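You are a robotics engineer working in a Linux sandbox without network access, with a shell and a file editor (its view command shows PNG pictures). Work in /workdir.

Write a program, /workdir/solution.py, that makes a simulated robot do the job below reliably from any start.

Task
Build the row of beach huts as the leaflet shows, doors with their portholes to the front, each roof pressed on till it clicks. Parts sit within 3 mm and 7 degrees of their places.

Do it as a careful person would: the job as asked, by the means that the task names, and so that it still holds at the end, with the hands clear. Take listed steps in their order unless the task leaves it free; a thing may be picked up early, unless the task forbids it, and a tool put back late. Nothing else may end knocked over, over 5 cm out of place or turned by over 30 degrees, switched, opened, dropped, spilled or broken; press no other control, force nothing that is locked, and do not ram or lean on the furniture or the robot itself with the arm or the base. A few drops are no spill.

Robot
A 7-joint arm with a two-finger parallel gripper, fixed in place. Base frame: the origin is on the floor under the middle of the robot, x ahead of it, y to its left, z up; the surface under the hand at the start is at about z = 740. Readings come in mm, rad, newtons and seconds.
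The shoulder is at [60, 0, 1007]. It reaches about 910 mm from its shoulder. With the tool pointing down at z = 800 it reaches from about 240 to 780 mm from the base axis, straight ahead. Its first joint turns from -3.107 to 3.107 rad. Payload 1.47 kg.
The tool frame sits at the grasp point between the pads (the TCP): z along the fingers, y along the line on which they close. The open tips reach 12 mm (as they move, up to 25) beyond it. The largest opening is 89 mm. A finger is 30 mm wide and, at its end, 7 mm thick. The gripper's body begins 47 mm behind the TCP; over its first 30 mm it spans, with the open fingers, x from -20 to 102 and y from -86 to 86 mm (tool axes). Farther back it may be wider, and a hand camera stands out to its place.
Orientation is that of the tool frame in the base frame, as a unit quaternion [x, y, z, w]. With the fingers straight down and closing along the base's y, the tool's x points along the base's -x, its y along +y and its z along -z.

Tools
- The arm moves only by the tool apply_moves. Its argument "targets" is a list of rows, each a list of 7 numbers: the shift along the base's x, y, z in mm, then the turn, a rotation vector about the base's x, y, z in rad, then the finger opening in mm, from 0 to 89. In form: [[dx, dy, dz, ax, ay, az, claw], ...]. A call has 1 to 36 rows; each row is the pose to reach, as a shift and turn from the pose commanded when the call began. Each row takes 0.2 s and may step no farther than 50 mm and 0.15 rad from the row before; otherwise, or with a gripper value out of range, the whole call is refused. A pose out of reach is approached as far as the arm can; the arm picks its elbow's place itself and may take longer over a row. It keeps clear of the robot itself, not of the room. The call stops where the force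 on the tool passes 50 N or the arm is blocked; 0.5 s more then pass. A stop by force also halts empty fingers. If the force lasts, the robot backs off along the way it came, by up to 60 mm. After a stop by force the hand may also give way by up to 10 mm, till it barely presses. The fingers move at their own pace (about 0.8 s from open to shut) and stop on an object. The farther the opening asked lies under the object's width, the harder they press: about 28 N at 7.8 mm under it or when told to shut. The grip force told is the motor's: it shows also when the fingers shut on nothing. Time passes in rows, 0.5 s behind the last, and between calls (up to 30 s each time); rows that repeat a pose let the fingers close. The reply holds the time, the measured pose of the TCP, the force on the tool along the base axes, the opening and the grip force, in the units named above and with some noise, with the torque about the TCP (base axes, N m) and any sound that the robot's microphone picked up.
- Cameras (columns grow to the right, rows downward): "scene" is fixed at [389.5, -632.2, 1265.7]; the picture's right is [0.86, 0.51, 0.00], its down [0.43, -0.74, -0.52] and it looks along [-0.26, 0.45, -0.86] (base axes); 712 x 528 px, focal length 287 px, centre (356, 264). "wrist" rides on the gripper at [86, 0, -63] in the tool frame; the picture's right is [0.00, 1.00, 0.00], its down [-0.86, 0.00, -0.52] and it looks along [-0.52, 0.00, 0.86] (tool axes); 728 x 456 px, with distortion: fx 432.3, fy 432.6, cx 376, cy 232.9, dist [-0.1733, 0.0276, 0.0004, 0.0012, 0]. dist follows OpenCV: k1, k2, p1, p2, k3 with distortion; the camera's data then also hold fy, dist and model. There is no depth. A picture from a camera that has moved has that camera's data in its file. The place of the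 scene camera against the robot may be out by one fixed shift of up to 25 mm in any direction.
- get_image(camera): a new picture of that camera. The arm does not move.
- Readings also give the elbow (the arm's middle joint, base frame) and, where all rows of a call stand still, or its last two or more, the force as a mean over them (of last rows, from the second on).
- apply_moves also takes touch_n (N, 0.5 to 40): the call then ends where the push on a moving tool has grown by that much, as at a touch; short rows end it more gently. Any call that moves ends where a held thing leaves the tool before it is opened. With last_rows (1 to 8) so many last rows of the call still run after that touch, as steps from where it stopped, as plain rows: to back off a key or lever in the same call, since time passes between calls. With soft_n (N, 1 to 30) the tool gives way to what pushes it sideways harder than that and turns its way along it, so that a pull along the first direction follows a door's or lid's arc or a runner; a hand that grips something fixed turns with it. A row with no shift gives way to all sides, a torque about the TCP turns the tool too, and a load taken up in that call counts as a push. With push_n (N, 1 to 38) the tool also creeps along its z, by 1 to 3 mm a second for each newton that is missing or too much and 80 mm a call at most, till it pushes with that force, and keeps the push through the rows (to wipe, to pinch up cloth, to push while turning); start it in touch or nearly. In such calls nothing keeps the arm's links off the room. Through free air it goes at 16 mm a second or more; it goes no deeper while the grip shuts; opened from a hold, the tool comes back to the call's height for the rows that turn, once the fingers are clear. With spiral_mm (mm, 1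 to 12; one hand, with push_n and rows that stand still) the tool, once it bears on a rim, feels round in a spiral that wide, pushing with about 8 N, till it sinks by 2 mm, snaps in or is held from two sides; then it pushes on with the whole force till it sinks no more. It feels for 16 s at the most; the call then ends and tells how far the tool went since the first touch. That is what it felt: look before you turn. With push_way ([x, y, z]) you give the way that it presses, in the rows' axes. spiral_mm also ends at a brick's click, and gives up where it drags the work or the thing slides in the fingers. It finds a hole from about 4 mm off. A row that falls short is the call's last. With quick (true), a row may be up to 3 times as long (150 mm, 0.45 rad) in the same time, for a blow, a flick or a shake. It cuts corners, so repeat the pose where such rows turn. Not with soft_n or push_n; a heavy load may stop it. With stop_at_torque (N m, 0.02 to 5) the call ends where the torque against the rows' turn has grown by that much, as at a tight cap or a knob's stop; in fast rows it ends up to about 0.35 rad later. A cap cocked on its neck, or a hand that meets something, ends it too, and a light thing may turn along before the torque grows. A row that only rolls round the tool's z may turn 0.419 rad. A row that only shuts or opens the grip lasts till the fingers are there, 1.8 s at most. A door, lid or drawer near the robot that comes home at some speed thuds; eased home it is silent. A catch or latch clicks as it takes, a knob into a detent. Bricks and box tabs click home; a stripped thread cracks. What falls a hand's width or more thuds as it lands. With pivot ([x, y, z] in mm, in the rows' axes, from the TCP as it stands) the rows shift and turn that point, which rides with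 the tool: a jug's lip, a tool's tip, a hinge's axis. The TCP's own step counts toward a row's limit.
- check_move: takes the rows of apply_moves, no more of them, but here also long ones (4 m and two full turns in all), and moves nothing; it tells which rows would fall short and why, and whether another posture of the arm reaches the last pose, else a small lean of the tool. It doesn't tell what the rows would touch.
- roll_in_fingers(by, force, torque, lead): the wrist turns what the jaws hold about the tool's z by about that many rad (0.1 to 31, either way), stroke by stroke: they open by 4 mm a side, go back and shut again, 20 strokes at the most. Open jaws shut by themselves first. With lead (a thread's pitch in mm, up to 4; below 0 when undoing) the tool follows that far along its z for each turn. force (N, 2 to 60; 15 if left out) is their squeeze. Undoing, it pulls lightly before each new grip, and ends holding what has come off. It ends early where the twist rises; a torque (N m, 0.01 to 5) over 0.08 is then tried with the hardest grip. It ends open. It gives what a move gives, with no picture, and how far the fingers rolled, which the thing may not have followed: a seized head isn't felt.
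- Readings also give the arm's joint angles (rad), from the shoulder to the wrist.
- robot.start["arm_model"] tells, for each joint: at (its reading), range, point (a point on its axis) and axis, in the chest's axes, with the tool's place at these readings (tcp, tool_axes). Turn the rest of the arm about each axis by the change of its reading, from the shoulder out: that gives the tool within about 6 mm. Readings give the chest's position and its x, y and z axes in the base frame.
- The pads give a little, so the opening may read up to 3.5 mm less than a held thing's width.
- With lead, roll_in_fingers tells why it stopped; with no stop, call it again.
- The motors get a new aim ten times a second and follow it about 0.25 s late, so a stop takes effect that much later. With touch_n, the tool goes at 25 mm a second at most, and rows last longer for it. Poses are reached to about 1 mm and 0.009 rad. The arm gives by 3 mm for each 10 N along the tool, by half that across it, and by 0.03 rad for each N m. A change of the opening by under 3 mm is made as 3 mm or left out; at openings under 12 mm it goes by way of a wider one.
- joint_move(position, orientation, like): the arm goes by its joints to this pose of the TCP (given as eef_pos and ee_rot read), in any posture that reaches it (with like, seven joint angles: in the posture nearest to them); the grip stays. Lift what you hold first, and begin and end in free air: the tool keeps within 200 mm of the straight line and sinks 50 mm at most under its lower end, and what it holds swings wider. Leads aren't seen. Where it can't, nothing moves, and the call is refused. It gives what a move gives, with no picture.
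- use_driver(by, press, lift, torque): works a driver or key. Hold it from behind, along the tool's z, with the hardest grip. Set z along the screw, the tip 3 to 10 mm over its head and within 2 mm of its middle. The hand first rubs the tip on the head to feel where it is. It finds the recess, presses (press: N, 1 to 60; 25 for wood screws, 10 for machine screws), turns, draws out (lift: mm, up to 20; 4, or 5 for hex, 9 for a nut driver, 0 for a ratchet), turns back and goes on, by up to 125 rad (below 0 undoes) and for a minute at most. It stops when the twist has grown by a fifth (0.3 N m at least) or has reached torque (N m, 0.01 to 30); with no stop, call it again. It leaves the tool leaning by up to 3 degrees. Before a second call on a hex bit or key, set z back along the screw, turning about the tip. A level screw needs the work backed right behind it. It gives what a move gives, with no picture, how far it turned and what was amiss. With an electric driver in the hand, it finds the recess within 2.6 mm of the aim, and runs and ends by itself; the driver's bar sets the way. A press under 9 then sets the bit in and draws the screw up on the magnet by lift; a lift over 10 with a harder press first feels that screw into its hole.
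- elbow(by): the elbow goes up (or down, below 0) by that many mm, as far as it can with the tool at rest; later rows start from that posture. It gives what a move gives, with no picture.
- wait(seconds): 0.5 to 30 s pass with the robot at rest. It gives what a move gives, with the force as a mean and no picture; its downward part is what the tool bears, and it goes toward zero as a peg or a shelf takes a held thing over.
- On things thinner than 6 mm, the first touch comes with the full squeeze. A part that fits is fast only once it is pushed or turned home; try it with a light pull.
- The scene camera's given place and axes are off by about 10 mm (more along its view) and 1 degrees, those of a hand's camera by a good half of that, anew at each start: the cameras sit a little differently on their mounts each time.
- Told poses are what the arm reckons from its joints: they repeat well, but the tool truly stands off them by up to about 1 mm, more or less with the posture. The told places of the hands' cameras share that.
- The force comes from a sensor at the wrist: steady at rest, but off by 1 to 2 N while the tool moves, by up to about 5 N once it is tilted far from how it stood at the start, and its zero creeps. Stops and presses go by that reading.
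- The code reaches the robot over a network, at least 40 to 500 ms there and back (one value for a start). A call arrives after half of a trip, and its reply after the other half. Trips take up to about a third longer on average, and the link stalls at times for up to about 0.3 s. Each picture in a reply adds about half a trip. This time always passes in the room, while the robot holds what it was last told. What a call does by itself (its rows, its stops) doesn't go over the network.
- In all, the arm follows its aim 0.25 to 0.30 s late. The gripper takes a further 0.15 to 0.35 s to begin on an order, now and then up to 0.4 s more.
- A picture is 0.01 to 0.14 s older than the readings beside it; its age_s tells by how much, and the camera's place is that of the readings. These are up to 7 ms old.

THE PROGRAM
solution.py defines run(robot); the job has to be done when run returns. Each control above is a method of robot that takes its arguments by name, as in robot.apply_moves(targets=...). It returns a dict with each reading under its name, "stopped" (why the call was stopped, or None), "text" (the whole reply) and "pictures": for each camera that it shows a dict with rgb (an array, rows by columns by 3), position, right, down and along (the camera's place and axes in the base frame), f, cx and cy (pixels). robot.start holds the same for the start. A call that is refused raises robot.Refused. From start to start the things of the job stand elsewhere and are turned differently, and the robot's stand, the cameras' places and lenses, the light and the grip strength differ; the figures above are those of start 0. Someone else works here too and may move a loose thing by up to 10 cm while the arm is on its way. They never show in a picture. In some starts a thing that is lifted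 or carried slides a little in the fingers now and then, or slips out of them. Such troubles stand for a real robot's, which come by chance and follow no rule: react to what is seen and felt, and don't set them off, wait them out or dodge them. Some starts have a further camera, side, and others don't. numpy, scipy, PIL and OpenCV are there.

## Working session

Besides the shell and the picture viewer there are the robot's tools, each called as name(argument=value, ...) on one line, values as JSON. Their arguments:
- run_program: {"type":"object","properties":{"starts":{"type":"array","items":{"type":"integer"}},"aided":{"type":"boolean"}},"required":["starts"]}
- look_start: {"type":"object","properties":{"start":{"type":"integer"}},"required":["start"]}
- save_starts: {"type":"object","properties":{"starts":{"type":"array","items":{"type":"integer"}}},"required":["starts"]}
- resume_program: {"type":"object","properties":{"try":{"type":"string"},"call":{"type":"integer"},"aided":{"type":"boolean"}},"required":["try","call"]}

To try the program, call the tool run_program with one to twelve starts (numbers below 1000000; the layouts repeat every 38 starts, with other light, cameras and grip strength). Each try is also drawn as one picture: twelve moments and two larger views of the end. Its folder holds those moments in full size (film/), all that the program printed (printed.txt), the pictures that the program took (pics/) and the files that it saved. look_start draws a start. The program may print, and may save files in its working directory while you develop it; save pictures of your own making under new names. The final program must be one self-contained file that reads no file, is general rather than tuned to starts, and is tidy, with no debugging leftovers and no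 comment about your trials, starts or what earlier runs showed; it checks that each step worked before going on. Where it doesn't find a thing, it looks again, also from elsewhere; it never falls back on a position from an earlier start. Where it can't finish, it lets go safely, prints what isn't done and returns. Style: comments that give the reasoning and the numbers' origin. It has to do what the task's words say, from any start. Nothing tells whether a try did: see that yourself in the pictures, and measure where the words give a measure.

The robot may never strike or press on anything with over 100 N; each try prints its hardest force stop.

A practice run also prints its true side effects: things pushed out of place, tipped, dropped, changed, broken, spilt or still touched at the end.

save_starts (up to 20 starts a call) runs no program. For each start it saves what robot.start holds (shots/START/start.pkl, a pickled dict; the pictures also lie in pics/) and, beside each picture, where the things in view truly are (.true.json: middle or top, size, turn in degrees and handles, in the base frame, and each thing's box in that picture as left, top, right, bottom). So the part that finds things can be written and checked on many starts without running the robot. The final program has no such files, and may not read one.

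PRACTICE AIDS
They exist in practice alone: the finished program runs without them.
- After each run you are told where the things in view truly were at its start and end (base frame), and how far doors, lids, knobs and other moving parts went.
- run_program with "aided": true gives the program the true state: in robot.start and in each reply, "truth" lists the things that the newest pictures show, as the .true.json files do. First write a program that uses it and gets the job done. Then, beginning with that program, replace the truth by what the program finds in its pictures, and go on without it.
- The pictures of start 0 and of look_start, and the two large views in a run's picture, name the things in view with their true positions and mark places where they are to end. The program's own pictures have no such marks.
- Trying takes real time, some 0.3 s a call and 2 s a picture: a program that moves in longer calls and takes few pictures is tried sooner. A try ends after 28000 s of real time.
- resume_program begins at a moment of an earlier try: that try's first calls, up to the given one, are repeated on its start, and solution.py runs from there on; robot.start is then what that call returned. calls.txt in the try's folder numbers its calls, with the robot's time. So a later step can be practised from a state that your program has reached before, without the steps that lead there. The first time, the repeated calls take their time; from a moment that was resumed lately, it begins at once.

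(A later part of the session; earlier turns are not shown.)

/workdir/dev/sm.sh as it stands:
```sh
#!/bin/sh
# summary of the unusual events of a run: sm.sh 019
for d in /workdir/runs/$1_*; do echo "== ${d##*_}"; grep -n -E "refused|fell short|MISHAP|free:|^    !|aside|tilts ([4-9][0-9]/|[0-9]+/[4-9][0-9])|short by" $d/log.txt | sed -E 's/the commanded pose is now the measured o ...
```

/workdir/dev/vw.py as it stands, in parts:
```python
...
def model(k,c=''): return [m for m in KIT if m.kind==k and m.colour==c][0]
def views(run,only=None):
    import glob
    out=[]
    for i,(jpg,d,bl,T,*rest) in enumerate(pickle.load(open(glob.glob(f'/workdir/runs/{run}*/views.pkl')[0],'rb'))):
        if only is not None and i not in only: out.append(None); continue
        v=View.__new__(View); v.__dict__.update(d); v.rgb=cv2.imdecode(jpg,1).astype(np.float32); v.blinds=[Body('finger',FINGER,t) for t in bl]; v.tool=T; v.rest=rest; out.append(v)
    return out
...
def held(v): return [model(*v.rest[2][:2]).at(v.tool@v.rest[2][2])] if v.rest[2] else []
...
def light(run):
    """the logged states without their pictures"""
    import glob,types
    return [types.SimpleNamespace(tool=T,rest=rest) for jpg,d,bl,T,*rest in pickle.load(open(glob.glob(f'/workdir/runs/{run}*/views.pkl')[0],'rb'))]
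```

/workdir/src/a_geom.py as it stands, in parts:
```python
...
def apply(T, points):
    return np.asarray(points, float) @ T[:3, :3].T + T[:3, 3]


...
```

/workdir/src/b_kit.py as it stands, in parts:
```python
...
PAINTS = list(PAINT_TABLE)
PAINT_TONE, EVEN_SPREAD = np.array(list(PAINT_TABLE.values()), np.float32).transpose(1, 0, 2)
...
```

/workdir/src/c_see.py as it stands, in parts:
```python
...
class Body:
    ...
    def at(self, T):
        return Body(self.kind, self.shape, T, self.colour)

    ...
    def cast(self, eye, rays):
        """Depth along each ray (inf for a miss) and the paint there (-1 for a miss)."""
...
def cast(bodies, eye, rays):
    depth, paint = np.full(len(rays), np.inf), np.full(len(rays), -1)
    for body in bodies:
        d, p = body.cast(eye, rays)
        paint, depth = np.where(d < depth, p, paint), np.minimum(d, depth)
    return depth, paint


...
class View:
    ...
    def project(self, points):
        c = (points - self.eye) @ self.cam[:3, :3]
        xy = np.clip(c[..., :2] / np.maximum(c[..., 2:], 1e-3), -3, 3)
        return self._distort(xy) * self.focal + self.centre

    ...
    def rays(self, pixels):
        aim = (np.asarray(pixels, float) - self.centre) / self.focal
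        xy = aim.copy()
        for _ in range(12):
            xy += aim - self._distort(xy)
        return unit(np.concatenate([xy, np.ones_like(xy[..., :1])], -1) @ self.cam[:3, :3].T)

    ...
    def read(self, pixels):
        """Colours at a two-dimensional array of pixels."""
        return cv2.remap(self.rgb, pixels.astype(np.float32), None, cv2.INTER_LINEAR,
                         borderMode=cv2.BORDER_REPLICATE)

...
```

run_program(starts=[119,120,121,122,124])

```text
start 119: the program ran to its end; ended at 1296 s after 604 calls; force stops 0; side effects: none; picture: runs/022_start119/film.png
truly, at the start (base frame, mm): model beach middle [532.0, -319.0, 756.0], turned -132.0 degrees; red beach hut middle [623.0, -59.0, 774.0], turned -148.0 degrees; yellow hut door middle [337.0, -436.0, 775.0], turned -136.0 degrees; finial middle [266.0, -614.0, 768.0], turned -65.0 degrees; yellow beach hut middle [716.0, 99.0, 774.0], turned -162.0 degrees; blue hut door middle [379.0, -479.0, 775.0], turned -136.0 degrees; finial middle [258.0, -472.0, 768.0], turned 135.0 degrees; green beach hut middle [576.0, 14.0, 774.0], turned -148.0 degrees; red hut door middle [287.0, -485.0, 775.0], turned -136.0 degrees; finial middle [190.0, -490.0, 768.0], turned 86.0 degrees; blue beach hut middle [651.0, 61.0, 774.0], turned -148.0 degrees; green hut door middle [329.0, -528.0, 775.0], turned -136.0 degrees; finial middle [245.0, -504.0, 768.0], turned 4.0 degrees; rowing boat middle [386.0, -558.0, 751.0], turned -29.0 degrees; gull post middle [82.0, -506.0, 768.0], turned 7.0 degrees; parasol middle [39.0, -469.0, 770.0], turned 122.0 degrees
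truly, at the end (base frame, mm): model beach middle [532.0, -319.0, 756.0], turned -132.0 degrees; red beach hut middle [636.0, -263.0, 786.0], turned -132.0 degrees; yellow hut door middle [621.0, -250.0, 785.0], turned -132.0 degrees; finial middle [636.0, -263.0, 843.0], turned -27.0 degrees; yellow beach hut middle [586.0, -319.0, 786.0], turned -132.0 degrees; blue hut door middle [572.0, -305.0, 785.0], turned -132.0 degrees; finial middle [537.0, -374.0, 843.0], turned 141.0 degrees; green beach hut middle [537.0, -373.0, 786.0], turned -132.0 degrees; red hut door middle [522.0, -361.0, 785.0], turned -132.0 degrees; finial middle [586.0, -319.0, 843.0], turned 154.0 degrees; blue beach hut middle [487.0, -428.0, 786.0], turned -132.0 degrees; green hut door middle [472.0, -415.0, 785.0], turned -132.0 degrees; finial middle [487.0, -428.0, 843.0], turned 49.0 degrees; rowing boat middle [561.0, -217.0, 764.0], turned -132.0 degrees; gull post middle [418.0, -375.0, 779.0], turned -132.0 degrees; parasol middle [467.0, -321.0, 780.0], turned -132.0 degrees
The row of beach huts is built.

start 120: the program ran to its end; ended at 1473 s after 696 calls; force stops 0; side effects: none; picture: runs/022_start120/film.png
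truly, at the start (base frame, mm): model beach middle [495.0, -430.0, 756.0], turned -136.0 degrees; red beach hut middle [606.0, -203.0, 774.0], turned -134.0 degrees; yellow hut door middle [293.0, -548.0, 775.0], turned -135.0 degrees; finial middle [139.0, -718.0, 760.0], turned -12.0 degrees; yellow beach hut middle [666.0, -16.0, 774.0], turned -134.0 degrees; blue hut door middle [336.0, -591.0, 775.0], turned -135.0 degrees; finial middle [226.0, -523.0, 770.0], turned -135.0 degrees; green beach hut middle [543.0, -142.0, 774.0], turned -134.0 degrees; red hut door middle [244.0, -598.0, 775.0], turned -135.0 degrees; finial middle [216.0, -567.0, 768.0], turned 84.0 degrees; blue beach hut middle [604.0, -79.0, 774.0], turned -134.0 degrees; green hut door middle [286.0, -640.0, 775.0], turned -135.0 degrees; finial middle [163.0, -587.0, 770.0], turned -135.0 degrees; rowing boat middle [119.0, -439.0, 751.0], turned -111.0 degrees; gull post middle [316.0, -702.0, 768.0], turned -20.0 degrees; parasol middle [55.0, -512.0, 770.0], turned 6.0 degrees
truly, at the end (base frame, mm): model beach middle [495.0, -430.0, 756.0], turned -136.0 degrees; red beach hut middle [603.0, -382.0, 786.0], turned -136.0 degrees; yellow hut door middle [589.0, -368.0, 785.0], turned -136.0 degrees; finial middle [443.0, -535.0, 843.0], turned -37.0 degrees; yellow beach hut middle [549.0, -433.0, 786.0], turned -136.0 degrees; blue hut door middle [535.0, -418.0, 785.0], turned -136.0 degrees; finial middle [549.0, -434.0, 843.0], turned -118.0 degrees; green beach hut middle [496.0, -484.0, 786.0], turned -136.0 degrees; red hut door middle [483.0, -470.0, 785.0], turned -136.0 degrees; finial middle [496.0, -485.0, 843.0], turned 72.0 degrees; blue beach hut middle [443.0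, -536.0, 786.0], turned -136.0 degrees; green hut door middle [430.0, -521.0, 785.0], turned -136.0 degrees; finial middle [603.0, -382.0, 843.0], turned -99.0 degrees; rowing boat middle [531.0, -330.0, 764.0], turned -136.0 degrees; gull post middle [377.0, -479.0, 779.0], turned -136.0 degrees; parasol middle [430.0, -428.0, 780.0], turned -16.0 degrees
finial: it slipped out of the fingers.
finial: it didn't stay as it was set down.
gull: it slipped out of the fingers.
The row of beach huts is built.

start 121: the program ran to its end; ended at 1510 s after 662 calls; force stops 0; side effects: none; picture: runs/022_start121/film.png
truly, at the start (base frame, mm): model beach middle [534.0, -390.0, 756.0], turned -128.0 degrees; red beach hut middle [650.0, -147.0, 774.0], turned -147.0 degrees; yellow hut door middle [359.0, -557.0, 775.0], turned -134.0 degrees; finial middle [285.0, -503.0, 768.0], turned 91.0 degrees; yellow beach hut middle [780.0, 20.0, 774.0], turned -147.0 degrees; blue hut door middle [402.0, -600.0, 775.0], turned -134.0 degrees; finial middle [304.0, -568.0, 768.0], turned 127.0 degrees; green beach hut middle [633.0, -76.0, 774.0], turned -147.0 degrees; red hut door middle [310.0, -607.0, 775.0], turned -134.0 degrees; finial middle [252.0, -534.0, 768.0], turned -78.0 degrees; blue beach hut middle [707.0, -28.0, 774.0], turned -147.0 degrees; green hut door middle [353.0, -649.0, 775.0], turned -134.0 degrees; finial middle [269.0, -588.0, 768.0], turned -109.0 degrees; rowing boat middle [155.0, -502.0, 751.0], turned -176.0 degrees; gull post middle [260.0, -777.0, 768.0], turned 17.0 degrees; parasol middle [270.0, -352.0, 770.0], turned -126.0 degrees
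truly, at the end (base frame, mm): model beach middle [534.0, -390.0, 756.0], turned -128.0 degrees; red beach hut middle [633.0, -326.0, 786.0], turned -128.0 degrees; yellow hut door middle [618.0, -314.0, 785.0], turned -127.0 degrees; finial middle [633.0, -326.0, 843.0], turned 142.0 degrees; yellow beach hut middle [588.0, -385.0, 786.0], turned -127.0 degrees; blue hut door middle [572.0, -373.0, 785.0], turned -127.0 degrees; finial middle [498.0, -502.0, 843.0], turned 110.0 degrees; green beach hut middle [543.0, -443.0, 786.0], turned -128.0 degrees; red hut door middle [527.0, -431.0, 785.0], turned -127.0 degrees; finial middle [543.0, -443.0, 843.0], turned -20.0 degrees; blue beach hut middle [498.0, -502.0, 786.0], turned -128.0 degrees; green hut door middle [482.0, -490.0, 785.0], turned -128.0 degrees; finial middle [588.0, -385.0, 843.0], turned -38.0 degrees; rowing boat middle [554.0, -286.0, 764.0], turned -127.0 degrees; gull post middle [424.0, -455.0, 779.0], turned -128.0 degrees; parasol middle [469.0, -397.0, 780.0], turned -128.0 degrees
gull: it didn't stay as it was set down.
The row of beach huts is built.

start 122: the program ran to its end; ended at 1715 s after 815 calls; force stops 0; side effects: none; picture: runs/022_start122/film.png
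truly, at the start (base frame, mm): model beach middle [387.0, -368.0, 756.0], turned -137.0 degrees; red beach hut middle [511.0, -166.0, 774.0], turned -132.0 degrees; yellow hut door middle [187.0, -513.0, 775.0], turned -135.0 degrees; finial middle [-50.0, -586.0, 758.0], turned 29.0 degrees; yellow beach hut middle [563.0, 23.0, 774.0], turned -132.0 degrees; blue hut door middle [230.0, -555.0, 775.0], turned -135.0 degrees; finial middle [120.0, -488.0, 770.0], turned -135.0 degrees; green beach hut middle [446.0, -108.0, 774.0], turned -132.0 degrees; red hut door middle [138.0, -562.0, 775.0], turned -135.0 degrees; finial middle [88.0, -520.0, 770.0], turned -135.0 degrees; blue beach hut middle [504.0, -43.0, 774.0], turned -132.0 degrees; green hut door middle [180.0, -605.0, 775.0], turned -135.0 degrees; finial middle [85.0, -582.0, 768.0], turned 49.0 degrees; rowing boat middle [132.0, -294.0, 751.0], turned 103.0 degrees; gull post middle [57.0, -688.0, 776.0], turned 43.0 degrees; parasol middle [277.0, -595.0, 770.0], turned -82.0 degrees
truly, at the end (base frame, mm): model beach middle [387.0, -368.0, 756.0], turned -137.0 degrees; red beach hut middle [495.0, -321.0, 786.0], turned -137.0 degrees; yellow hut door middle [482.0, -307.0, 785.0], turned -138.0 degrees; finial middle [333.0, -472.0, 843.0], turned 97.0 degrees; yellow beach hut middle [441.0, -372.0, 786.0], turned -137.0 degrees; blue hut door middle [427.0, -357.0, 785.0], turned -137.0 degrees; finial middle [495.0, -322.0, 843.0], turned -73.0 degrees; green beach hut middle [387.0, -422.0, 786.0], turned -137.0 degrees; red hut door middle [373.0, -407.0, 785.0], turned -138.0 degrees; finial middle [441.0, -372.0, 843.0], turned -100.0 degrees; blue beach hut middle [332.0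, -472.0, 786.0], turned -137.0 degrees; green hut door middle [319.0, -457.0, 785.0], turned -137.0 degrees; finial middle [387.0, -422.0, 843.0], turned -20.0 degrees; rowing boat middle [425.0, -268.0, 764.0], turned -137.0 degrees; gull post middle [268.0, -413.0, 779.0], turned -137.0 degrees; parasol middle [322.0, -364.0, 780.0], turned -77.0 degrees
red door: it slipped out of the fingers.
red door: the fingers met something on the way down.
red door: the hand was stopped on its way.
While setting a part down: the hand was stopped on its way.
The row of beach huts is built.

start 124: the program ran to its end; ended at 1691 s after 706 calls; force stops 0; side effects: none; picture: runs/022_start124/film.png
truly, at the start (base frame, mm): model beach middle [445.0, -430.0, 756.0], turned -130.0 degrees; red beach hut middle [555.0, -212.0, 774.0], turned -133.0 degrees; yellow hut door middle [257.0, -581.0, 775.0], turned -136.0 degrees; finial middle [262.0, -300.0, 760.0], turned -72.0 degrees; yellow beach hut middle [613.0, -24.0, 774.0], turned -133.0 degrees; blue hut door middle [299.0, -624.0, 775.0], turned -136.0 degrees; finial middle [138.0, -662.0, 768.0], turned -169.0 degrees; green beach hut middle [492.0, -152.0, 774.0], turned -133.0 degrees; red hut door middle [207.0, -630.0, 775.0], turned -136.0 degrees; finial middle [156.0, -567.0, 770.0], turned -144.0 degrees; blue beach hut middle [552.0, -88.0, 774.0], turned -133.0 degrees; green hut door middle [248.0, -673.0, 775.0], turned -136.0 degrees; finial middle [123.0, -587.0, 768.0], turned 162.0 degrees; rowing boat middle [105.0, -781.0, 753.0], turned 144.0 degrees; gull post middle [310.0, -653.0, 776.0], turned 58.0 degrees; parasol middle [138.0, -489.0, 778.0], turned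 49.0 degrees
truly, at the end (base frame, mm): model beach middle [445.0, -430.0, 756.0], turned -130.0 degrees; red beach hut middle [547.0, -372.0, 786.0], turned -130.0 degrees; yellow hut door middle [532.0, -358.0, 785.0], turned -130.0 degrees; finial middle [547.0, -371.0, 843.0], turned -52.0 degrees; yellow beach hut middle [500.0, -428.0, 786.0], turned -130.0 degrees; blue hut door middle [484.0, -415.0, 785.0], turned -130.0 degrees; finial middle [451.0, -484.0, 843.0], turned -115.0 degrees; green beach hut middle [451.0, -484.0, 786.0], turned -130.0 degrees; red hut door middle [436.0, -471.0, 785.0], turned -130.0 degrees; finial middle [404.0, -541.0, 843.0], turned -144.0 degrees; blue beach hut middle [404.0, -541.0, 786.0], turned -130.0 degrees; green hut door middle [389.0, -528.0, 785.0], turned -130.0 degrees; finial middle [500.0, -428.0, 843.0], turned -162.0 degrees; rowing boat middle [470.0, -327.0, 764.0], turned -130.0 degrees; gull post middle [332.0, -491.0, 779.0], turned -130.0 degrees; parasol middle [380.0, -435.0, 780.0], turned -10.0 degrees
finial: it couldn't be lined up.
While setting a part down: it didn't stay as it was set down.
The row of beach huts is built.
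```

```bash
cd /workdir; sh dev/sm.sh 022 | cut -c1-150 | grep -v refused; grep -c refused runs/022*/log.txt; grep -n -B3 -A32 "red door: it slipped" runs/022_start122/log.txt | cut -c1-160
```

```text
== start119
== start120
164: ! stopped in row 15: the held thing left the tool; ['heard: thud'] [ 0.3 -0.2 -0.2] 4.8 383
165: MISHAP finial: it slipped out of the fingers call 383
213:finial blue hut aside finial: cost 2.9 tilts 0/0 w39 rise 0 call 468
218: MISHAP finial: it didn't stay as it was set down call 488
222:finial blue hut: cost 7.9 tilts 60/30 w13.0 rise 6 call 495
276: ! stopped in row 18: the held thing left the tool; [] [0.5 0.5 0.4] 4.8 619
277: MISHAP gull: it slipped out of the fingers call 619
280:gull aside gull: cost 7.5 tilts 20/70 w14.0 rise 0 call 628
== start121
149:roof blue hut: cost 5.0 tilts 40/40 w57.0 rise 0 call 347
258:gull aside gull: cost 6.6 tilts 30/30 w14.0 rise 0 call 564
263: MISHAP gull: it didn't stay as it was set down call 586
267:gull aside gull: cost 6.9 tilts 20/70 w14.0 rise 0 call 594
== start122
33: low way fell short [-1.21 -1.33 0.69 2.68 0.56 1.82 -3.05] [ 0.16 -0.68 0. 2.67 0.02 1.36 -2.69]
106: ! stopped in row 5: the held thing left the tool; [] [-0.3 0.2 -0.2] 0.0 278
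107: MISHAP red door: it slipped out of the fingers call 278
129:red door green hut aside red door: cost 11.8 tilts 34/80 w43.0 rise 0 call 311
131: short by [ 0.35 -1.16 5.65] [0.9 1. 0.9]
132: MISHAP red door: the fingers met something way down call 322
139:red door green hut aside red door: cost 11.4 tilts 28/80 w43.0 rise 0 call 329
142: MISHAP red door: the hand was stopped on its way call 341
150: free: the hand was stopped on its way
156:red door green hut aside red door: cost 12.5 tilts 27/80 w43.0 rise 0 call 359
== start124
183: MISHAP finial: it couldn't be lined up call 393
187: free: it didn't stay as it was set down
236:finial blue hut: cost 6.3 tilts 60/30 w13.0 rise 6 call 496
299:boat aside boat: cost 2.9 tilts 22/20 w58.7 rise 0 call 620
304:boat aside boat: cost 5.5 tilts 49/40 w58.7 rise 0 call 641
runs/022_start119/log.txt:0
runs/022_start120/log.txt:1
runs/022_start121/log.txt:0
runs/022_start122/log.txt:24
runs/022_start124/log.txt:0
104-    seen red door [-0.4 -0.2  0.5] [ 0.  0. -0.] 2.5 0.66
105-    grip 4.8 5.0 [-0.2  0.6 -0.1] [-0.1 -0.4  0. ]
106-    ! stopped in row 5: the held thing left the tool; the commanded pose is now the measured one [] [-0.3  0.2 -0.2] 0.0 278
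107:  MISHAP red door: it slipped out of the fingers call 278 view 78
108-    seen green door [ 0.1 -0.5 -0. ] [ 0.   0.1 -0.2] 2.2 0.49
109-    seen parasol [ 0.2 -0.3  0. ] [-0.   0.1 -0. ] 2.1 0.61
110-    seen finial [-0.  -0.2 -0.2] [-0.  -0.   0.4] 2.1 0.52
111-    seen finial [-0.1 -0.3 -0. ] [-0.   0.   0.8] 2.0 0.52
112-    seen finial [-0.1 -0.4 -0.2] [-0.  -0.   4.9] 1.3 0.51
113-found red door [315. -12.   1.] 114 3.0 0.56
114-found finial [ 470. -138.   -1.] 19 0.6 0.31
115-missing
116-green door on the blue hut: cost 0.5 tilts 0/0 w5.0 rise 16 call 286 view 81
117-    seen green door [-0.8  0.4  0.4] [-0.  0.  0.] 2.3 0.55
118-    grip 4.8 5.0 [0.  0.7 0. ] [ 0.2  0.  -0. ]
119-    held [0.1 0.  0. ] 0.1 2.6 0.77* | [-0.   0.   0.5] 0.1 2.6 0.67 | [-0.2  0.   0.8] 0.6 2.6 0.71 | 
120-    beach [-0.1 -0.2 -0.3] 0.38
121-    host [-0.1 -0.   0. ] 0.42 824
122-    held [-0.   0.1 -0. ] -0.0 2.1 0.63* | [-0.   0.1 -0.1] -0.0 2.1 0.56 | [-0.6  0.1  1. ] 0.3 2.2 0.52 | 
123-    beach [-0.1  0.1  0.2] 0.37
124-    host [-0.1 -0.   0.1] 0.42 794
125-    tap [0. 0.] left 30.6 of 37.0 [ 0.1  0.6 -0.2] [ 0.2 -0.3]
126-    in: left -2.0 [0.1 0.7 0. ]
127-    seen green door [ 0.2  0.6 -0. ] [ 0.  -0.   0.2] 2.6 0.61
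128-    sits [-0.6 -0.2 -0. ] [ 0.  -0.   0.2]
129-red door on the green hut aside red door: cost 11.8 tilts 34/80 w43.0 rise 0 call 311 view 86
130-    seen red door [ 0.3  0.4 -1.6] [ 0.1 -0.1  0. ] 1.1 0.40
131-    short by [ 0.35 -1.16  5.65] [0.9 1.  0.9]
132-  MISHAP red door: the fingers met something on the way down call 322 view 88
133-    seen finial [ 0.   0.2 -0.3] [-0.   0.   2.6] 2.2 0.57
134-    seen finial [ 0.   0.1 -0.2] [-0.   0.  -1.6] 1.8 0.56
135-    seen finial [ 0.1  0.2 -0.2] [0.  0.  1.7] 1.5 0.53
136-    seen red door [2.2 0.8 4. ] [-125.6   97.8   62.7] -1.2 0.09
137-found red door [344.  -3.  -1.] 108 2.9 0.54
138-missing
139-red door on the green hut aside red door: cost 11.4 tilts 28/80 w43.0 rise 0 call 329 view 91
```

```bash
cd /workdir; grep -n -B26 -A12 "couldn't be lined" runs/022_start124/log.txt | cut -c1-160
```

```text
157-    seen roof [0.2 0.3 0.5] [ 0.2 -0.2  0.1] 2.2 0.67
158-    sits [0.4 0.1 0.5] [ 0.2 -0.2  0.1]
159-finial on the roof on the red hut: cost 0.6 tilts 0/0 w13.0 rise 3 call 363 view 83
160-    seen finial [-0.2 -0.4  0.5] [-3.5 -2.9  9.8] 2.5 0.57
161-    grip 12.7 13.0 [ 0.4 -0.1  0.8] [-0.1 -0.6 -0.2]
162-    held [-0.1  0.4 -0.1] -0.0 -1.7 -0.04* | [-0.   0.3 -0.2] -0.0 -1.7 -0.12 | [-0.6  0.2  0.6] -1.9 -1.7 -0.21 | 
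163-    beach [-1.1 -0.5  0.4] 0.42
164-    host [-0.  -0.1  0. ] 0.60 458
165-    held [-0.   0.1 -0. ] -0.0 -1.8 -0.04* | [-0.   0.1 -0.1] -0.0 -1.8 -0.11 | [-0.4 -0.1  0.5] -2.0 -1.8 -0.21 | 
166-    beach [-0.1  0.3  0.1] 0.37
167-    host [-0.  -0.1  0. ] 0.58 482
168-    held [-0.  -0.1 -0. ] -0.1 -1.8 -0.04 | [-0.  -0.1 15.8] 0.0 -0.9 -0.03* | [-0.4 -0.2  0.5] -1.6 -1.7 -0.18 | SLID
169-    beach [ 0.4 -0.   0.1] 0.37
170-    host [-0. -0. -0.] 0.50 369
171-    held [-0.1  0.4 -0. ] 0.0 -2.1 -0.08* | [-0.  -0.5  5.9] -0.0 -2.0 -0.13 | [-0.7  0.4  0.3] -2.7 -2.1 -0.24 | 
172-    beach [-0.3  0.3  0. ] 0.35
173-    host [ 0.  0. -0.] 0.57 496
174-    held [-0.   0.7 -0. ] 0.0 -1.7 -0.07 | [-0.  -0.  13.3] -0.0 -0.9 -0.01* | [ 0.   0.6 -0.6] -2.9 -1.6 -0.24 | SLID
175-    beach [ 0.2  0.1 -0.1] 0.38
176-    host [-0. -0. -0.] 0.53 402
177-    held [ 0.  -0.5  0. ] -0.0 -2.0 -0.14* | [-0.  -0.5  0.5] -0.0 -2.1 -0.21 | [ 0.4 -0.5 -0.1] -1.9 -2.1 -0.32 | 
178-    beach [-0.   0.1  0.2] 0.39
179-    host [-0.  0. -0.] 0.58 493
180-    held [0. 0. 0.] -0.0 -1.8 -0.13 | [ 0.  -0.4 19. ] 0.0 -1.0 0.00* | [2.  0.1 1.3] 3.2 -1.6 -0.26 | SLID
181-    beach [-0.2 -0.4 -0.2] 0.37
182-    host [-0. -0.  0.] 0.58 452
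183:  MISHAP finial: it couldn't be lined up call 393 view 92
184-    held [ 0. -0.  0.] 0.0 -2.8 -0.25* | [-0.  -0.5 12.6] 0.0 -2.5 -0.28 | [-0.1  0.1  0.1] 9.1 -2.7 -0.38 | 
185-    held [ 0.  -0.1  0. ] -0.0 -2.9 -0.27* | [-0.  -0.1  2. ] 0.0 -2.9 -0.34 | [ 0.1 -0.1 -0.1] -6.8 -3.0 -0.44 | 
186-    seen finial [ 1.2  1.3 -0. ] [0.  0.  0.2] -2.9 0.02
187-    free: it didn't stay as it was set down
188-    seen finial [0.2 0.3 2.2] [-0.   0.   0.4] -2.7 0.03
189-found finial [-306. -128.   -7.] 90 2.0 0.41
190-missing
191-finial on the roof on the red hut: cost 1.2 tilts 10/10 w13.0 rise 4 call 413 view 98
192-    seen finial [-0.4 -0.3  0.4] [ 0.   0.  -5.8] 2.7 0.52
193-    grip 12.7 13.0 [ 0.7 -0.2  0.3] [ 0.1 -0.  -0.2]
194-    held [-0.   0.2 -0. ] -0.1 0.0 0.24* | [-0.   0.2 -0. ] -0.0 0.0 0.17 | [-0.1  0.2  0. ] -0.9 0.1 0.09 | 
195-    beach [ 0.5 -0.2  1. ] 0.43
```

```bash
cd /workdir; export OMP_NUM_THREADS=1; cat > /tmp/v1.py <<'EOF'
exec(open('/workdir/dev/vw.py').read())
idx=[83,84,85,86,87,92,100,101]
V=views('022_start124',idx)
ims=[]
for i in idx:
    v=V[i]; h=held(v)
    c=v.project(h[0].middle) if h else v.project(apply(v.tool,(0,0,60)))
    x,y=int(np.clip(c[0],100,628)),int(np.clip(c[1],80,376))
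    ims.append(cv2.resize(v.rgb[y-80:y+80,x-100:x+100].astype(np.uint8),None,fx=1.6,fy=1.6))
    print(i,v.balance,v.own_balance)
cv2.imwrite('/workdir/v/a.png',np.vstack([np.hstack(ims[:4]),np.hstack(ims[4:])])[...,::-1])
EOF
python3 /tmp/v1.py; sed -n '139,166p' runs/022_start122/log.txt | cut -c1-150
```

```text
83 [0.13 0.11 4.44] [0.1  0.11 4.43]
84 [0.13 0.11 4.44] [0.11 0.12 4.48]
85 [0.13 0.11 4.44] [0.13 0.11 4.52]
86 [0.13 0.11 4.44] [0.14 0.11 4.45]
87 [0.13 0.11 4.44] [0.13 0.11 4.52]
92 [0.13 0.11 4.44] [0.14 0.11 4.55]
100 [0.13 0.11 4.44] [0.1  0.11 4.57]
101 [0.13 0.11 4.44] [0.11 0.12 4.42]
red door on the green hut aside red door: cost 11.4 tilts 28/80 w43.0 rise 0 call 329 view 91
    seen red door [-0.   0.3 -1.1] [0.1 0.  0.1] 2.9 0.53
    grip 42.8 43.0 [ 0.   0.5 -0.3] [ 0.4 -0.1  0.6]
  MISHAP red door: the hand was stopped on its way call 341 view 93
    held [-0.2 -0.2 -0.1] 1.1 2.6 0.86* | [ 0.  -0.2  0.4] -0.0 2.4 0.53 | [-0.1 -0.2 -0.1] 1.5 2.6 0.74 | 
    refused 1 [-1.25  1.15 -0.31  0.37 -0.04  2.02 -0.85] [ 0.    0.08 -0.9   2.66  1.65  1.39 -2.69]
    refused 0 [-1.25  1.15 -0.31  0.37 -0.04  2.02 -0.85] [-0.62  0.61 -0.61  1.51  0.81  1.7  -1.77]
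    refused 1 [-1.25  1.15 -0.31  0.37 -0.04  2.02 -0.85] [ 0.    0.08 -0.9   2.66  1.65  1.39 -2.69]
    refused 0 [-1.25  1.15 -0.31  0.37 -0.04  2.02 -0.85] [-0.62  0.61 -0.61  1.51  0.81  1.7  -1.77]
    refused 1 [-1.25  1.15 -0.31  0.37 -0.04  2.02 -0.85] [ 0.    0.08 -0.9   2.66  1.65  1.39 -2.69]
    refused 0 [-1.25  1.15 -0.31  0.37 -0.04  2.02 -0.85] [-0.62  0.61 -0.61  1.51  0.81  1.7  -1.77]
    free: the hand was stopped on its way
    seen gull [-0.6  0.   0. ] [ 0.  -0.  -0.3] 2.2 0.35
    seen finial [-0.1  0.1  0.2] [0.  0.  9.7] 2.4 0.51
    seen finial [-0.1  0.2  0.1] [-0. -0.  8.] 2.3 0.57
    seen finial [-0.2  0.2 -0.3] [-0.  -0.   1.2] 1.3 0.52
    seen red door [-0.1 -0.7 -0.4] [ 0.1  0.1 -0. ] 2.9 0.56
red door on the green hut aside red door: cost 12.5 tilts 27/80 w43.0 rise 0 call 359 view 97
    seen red door [-0.2  0.3 -0.4] [ 0.  -0.1 -0.2] 2.9 0.55
    grip 42.8 43.0 [0.1 0.4 0.2] [-0.4 -0.4  0. ]
    held [-0.2 -0.5  0.1] -0.0 2.9 1.04* | [-0.1 -0.5  0.3] -0.1 2.9 0.96 | [-0.5 -0.5 -0.2] 0.1 2.9 0.87 | 
    seen red door [-0.3  0.6 -0. ] [-0.   0.1 -1.2] 2.7 0.50
red door on the green hut: cost 1.1 tilts 0/0 w5.0 rise 16 call 381 view 101
    seen red door [ 0.3  0.2 -1.2] [   0.1    0.3 -178.4] 2.7 0.49
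red door on the green hut: cost 1.0 tilts 0/0 w5.0 rise 16 call 389 view 103
    seen red door [ 0.1 -0.3 -0.7] [-0.  -0.   0.3] 2.7 0.67
    grip 4.8 5.0 [-0.2  0.3  0.1] [-0.1 -0.2 -0.4]
    held [ 0.1 -0.1  0.1] -0.0 1.9 0.64* | [ 0.  -0.1  0.4] -0.0 1.9 0.61 | [-0.5 -0.1  0.7] 1.4 1.8 0.63 | 
```

View /workdir/v/a.png

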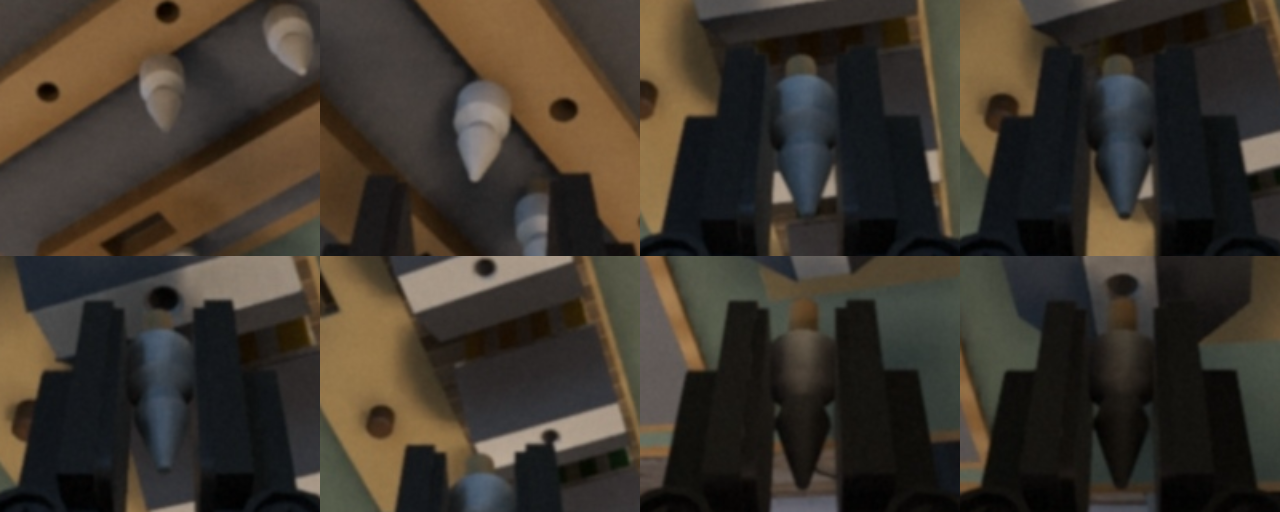

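```bash
cd /workdir; export OMP_NUM_THREADS=1 OPENBLAS_NUM_THREADS=1; cat > /tmp/v2.py <<'EOF'
exec(open('/workdir/dev/vw.py').read())
import glob
rows=[]
for f in sorted(glob.glob('/workdir/runs/02[02]*/views.pkl')):
    run=f.split('/')[-2]
    L=light(run); idx=[i for i,l in enumerate(L[:-1]) if l.rest[2] and L[i+1].rest[2] and l.rest[2][0] in('finial','roof','gull','parasol','door','hut')]
    V=views(run,set(idx))
    for i in idx:
        v=V[i]; k,c,T=L[i+1].rest[2]; h=model(k,c).at(v.tool@T)
        px=np.mgrid[0:728:3,0:456:3].reshape(2,-1).T; r=v.rays(px)
        d,p=h.cast(v.eye,r); df,_=cast(v.blinds,v.eye,r)
        tone=v.tone(v.rgb[px[:,1],px[:,0]])
        m=(d<df)&(p>=0); g=(df<d)&np.isfinite(df)
        if m.sum()<20: continue
        rows.append((run,i,k,np.median(tone[m]-PAINT_TONE[p[m]],0),np.median(tone[g],0)-PAINT_TONE[PAINTS.index('black')]))
pickle.dump(rows,open('/tmp/rows.pkl','wb'))
for k in ('finial','roof','gull','parasol','door','hut'):
    a=np.array([r[3] for r in rows if r[2]==k]); b=np.array([r[4] for r in rows if r[2]==k])
    print(k,len(a),'mean',a.mean(0).round(2),'sd',a.std(0).round(2),'min',a.min(0).round(2),'finger mean',b.mean(0).round(2),'sd',b.std(0).round(2))
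    print('    slope',[np.polyfit(b[:,j],a[:,j],1).round(2).tolist() for j in range(3)],'resid',[round(float((a[:,j]-np.polyval(np.polyfit(b[:,j],a[:,j],1),b[:,j])).std()),2) for j in range(3)])
EOF
python3 /tmp/v2.py; grep -h -B1 -A3 "SLID" runs/02[02]*/log.txt | grep SLID | cut -c1-140 | sed 's/  */ /g' | head -60
```

```text
finial 56 mean [ 0.    0.01 -0.92] sd [0.19 0.01 0.4 ] min [-0.46 -0.04 -1.63] finger mean [-0.03  0.01  0.08] sd [0.23 0.03 0.22]
    slope [[0.69, 0.03], [0.2, 0.0], [1.32, -1.03]] resid [0.1, 0.01, 0.28]
roof 44 mean [ 0.06 -0.   -0.3 ] sd [0.1  0.01 0.24] min [-0.29 -0.01 -0.66] finger mean [0.03 0.01 0.09] sd [0.14 0.02 0.21]
    slope [[0.68, 0.04], [-0.0, -0.0], [1.03, -0.4]] resid [0.03, 0.01, 0.1]
gull 9 mean [ 0.09  0.02 -0.44] sd [0.16 0.03 0.57] min [-0.09 -0.01 -1.17] finger mean [-0.05 -0.    0.29] sd [0.29 0.03 0.41]
    slope [[0.53, 0.12], [0.79, 0.02], [1.35, -0.84]] resid [0.05, 0.01, 0.11]
parasol 10 mean [ 0.09 -0.01 -0.37] sd [0.03 0.01 0.25] min [ 0.03 -0.02 -0.79] finger mean [ 0.11 -0.01  0.07] sd [0.09 0.02 0.24]
    slope [[0.27, 0.06], [0.34, -0.0], [0.97, -0.44]] resid [0.01, 0.01, 0.1]
door 41 mean [-0.16 -0.02 -0.03] sd [0.13 0.05 0.23] min [-0.38 -0.12 -0.51] finger mean [-0.33 -0.02  0.24] sd [0.18 0.01 0.18]
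    slope [[0.64, 0.05], [1.1, 0.0], [0.71, -0.21]] resid [0.06, 0.04, 0.2]
hut 39 mean [0.04 0.03 0.11] sd [0.12 0.03 0.09] min [-0.31 -0.04 -0.18] finger mean [0.01 0.   0.19] sd [0.11 0.02 0.16]
    slope [[0.84, 0.02], [0.91, 0.03], [0.4, 0.03]] resid [0.06, 0.03, 0.06]
 held [-0.1 0.2 -0.1] 0.0 1.4 0.70 | [-0. 0.2 -0.7] 0.1 1.5 0.58 | [-0.5 0.2 0. ] 0.6 1.4 0.71* | SLID
 held [-0.2 0.2 -0.2] 0.2 2.6 0.76 | [-0. 0.2 -0.9] -0.0 2.6 0.83* | [-0.8 0.3 0.4] 0.4 2.6 0.75 | SLID
 held [-0.1 0.1 -0.1] 0.2 2.5 0.71 | [-0. 0.1 -0.6] -0.0 2.5 0.67 | [-1.5 0.2 1.3] 0.2 2.5 0.73* | SLID
 held [-0. 0.9 -0.1] 0.0 1.1 0.16 | [ 0.1 -0. 5.5] -0.3 1.8 0.82* | [-0. -0. 5.4] -0.8 1.8 0.73 | SLID
 held [ 0. -0.2 -0. ] 0.0 1.0 0.36 | [ 0. -0.2 1.3] 0.0 1.0 0.33 | [-1. -0.2 -0.6] 0.5 1.1 0.65* | SLID
 held [-0. 0.1 -0. ] 0.0 2.1 0.50 | [-0. 0.1 -1.8] 0.0 2.0 0.77* | [-0.8 0. -0.5] 0.5 2.0 0.74 | SLID
 held [0.2 0. 0.2] -0.3 2.5 0.57 | [0. 0. 2.3] -0.0 2.7 0.90* | [-0.2 -0. 2.3] 1.1 2.7 0.84 | SLID
 held [ 0.1 -0.3 0.3] -0.0 1.4 0.22 | [-0. 0. 2.8] 0.2 2.1 0.63* | [0.1 0. 2.8] 1.0 2.1 0.55 | SLID
 held [0.1 0.1 0. ] -0.0 2.1 0.52 | [0. 0.1 3.2] -0.0 2.2 0.71* | [-0.1 0.1 3.5] -0.1 2.2 0.62 | SLID
 held [ 0.1 0.1 -0.3] -0.3 2.4 0.50 | [-0.1 0.1 -0.9] -0.1 2.4 0.43 | [ 0.4 0.1 -0.1] -4.4 2.5 0.50* | SLID
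 held [-0.1 0.2 -0.1] -0.0 1.4 0.59 | [-0. 0.2 -0.7] -0.1 1.4 0.60 | [-0. 0.2 -0.8] -0.6 1.4 0.63* | SLID
 held [-0.2 0.2 -0.2] 0.2 2.3 0.70 | [-0. 0.2 -1.1] -0.0 2.2 0.70 | [-0.9 0.2 0.3] 0.3 2.2 0.70* | SLID
 held [-0. -0.1 -0.2] -0.0 -0.1 0.07 | [-0. 0.3 2.4] -0.0 -0.1 0.07* | [-0. -0. -0.6] -0.3 -0.1 -0.10 | SLID
 held [0.1 0.3 0. ] -0.1 0.2 0.09 | [ 0. 0.3 10.2] -0.1 0.8 0.16* | [-1. 0.1 9.2] -7.6 1.7 0.08 | SLID
 held [-0.1 -0.8 -0.1] 0.0 1.0 0.15 | [ 0.5 -0. 4.9] -0.2 1.7 0.78* | [ 0.5 -0. 4.7] -0.5 1.7 0.69 | SLID
 held [ 0.5 -0.3 1.7] -0.3 2.0 0.59 | [-0.3 0. 3.2] 0.2 2.0 0.74* | [-0.3 0. 3.4] 0.6 2.0 0.67 | SLID
 held [-0.1 0. -0.1] 0.1 2.0 0.65 | [ 0. 0. -0.9] 0.0 2.0 0.70* | [ 0.5 0.1 -1.5] 0.1 2.0 0.63 | SLID
 held [ 0. 0.2 -0. ] -0.0 1.9 0.45 | [-0. 0.2 -1.7] 0.0 1.8 0.58* | [-1.1 0.2 0.1] 0.6 1.8 0.50 | SLID
 held [-0. -0.1 -0. ] -0.1 -1.8 -0.04 | [-0. -0.1 15.8] 0.0 -0.9 -0.03* | [-0.4 -0.2 0.5] -1.6 -1.7 -0.18 | SLID
 held [-0. 0.7 -0. ] 0.0 -1.7 -0.07 | [-0. -0. 13.3] -0.0 -0.9 -0.01* | [ 0. 0.6 -0.6] -2.9 -1.6 -0.24 | SLID
 held [0. 0. 0.] -0.0 -1.8 -0.13 | [ 0. -0.4 19. ] 0.0 -1.0 0.00* | [2. 0.1 1.3] 3.2 -1.6 -0.26 | SLID
```

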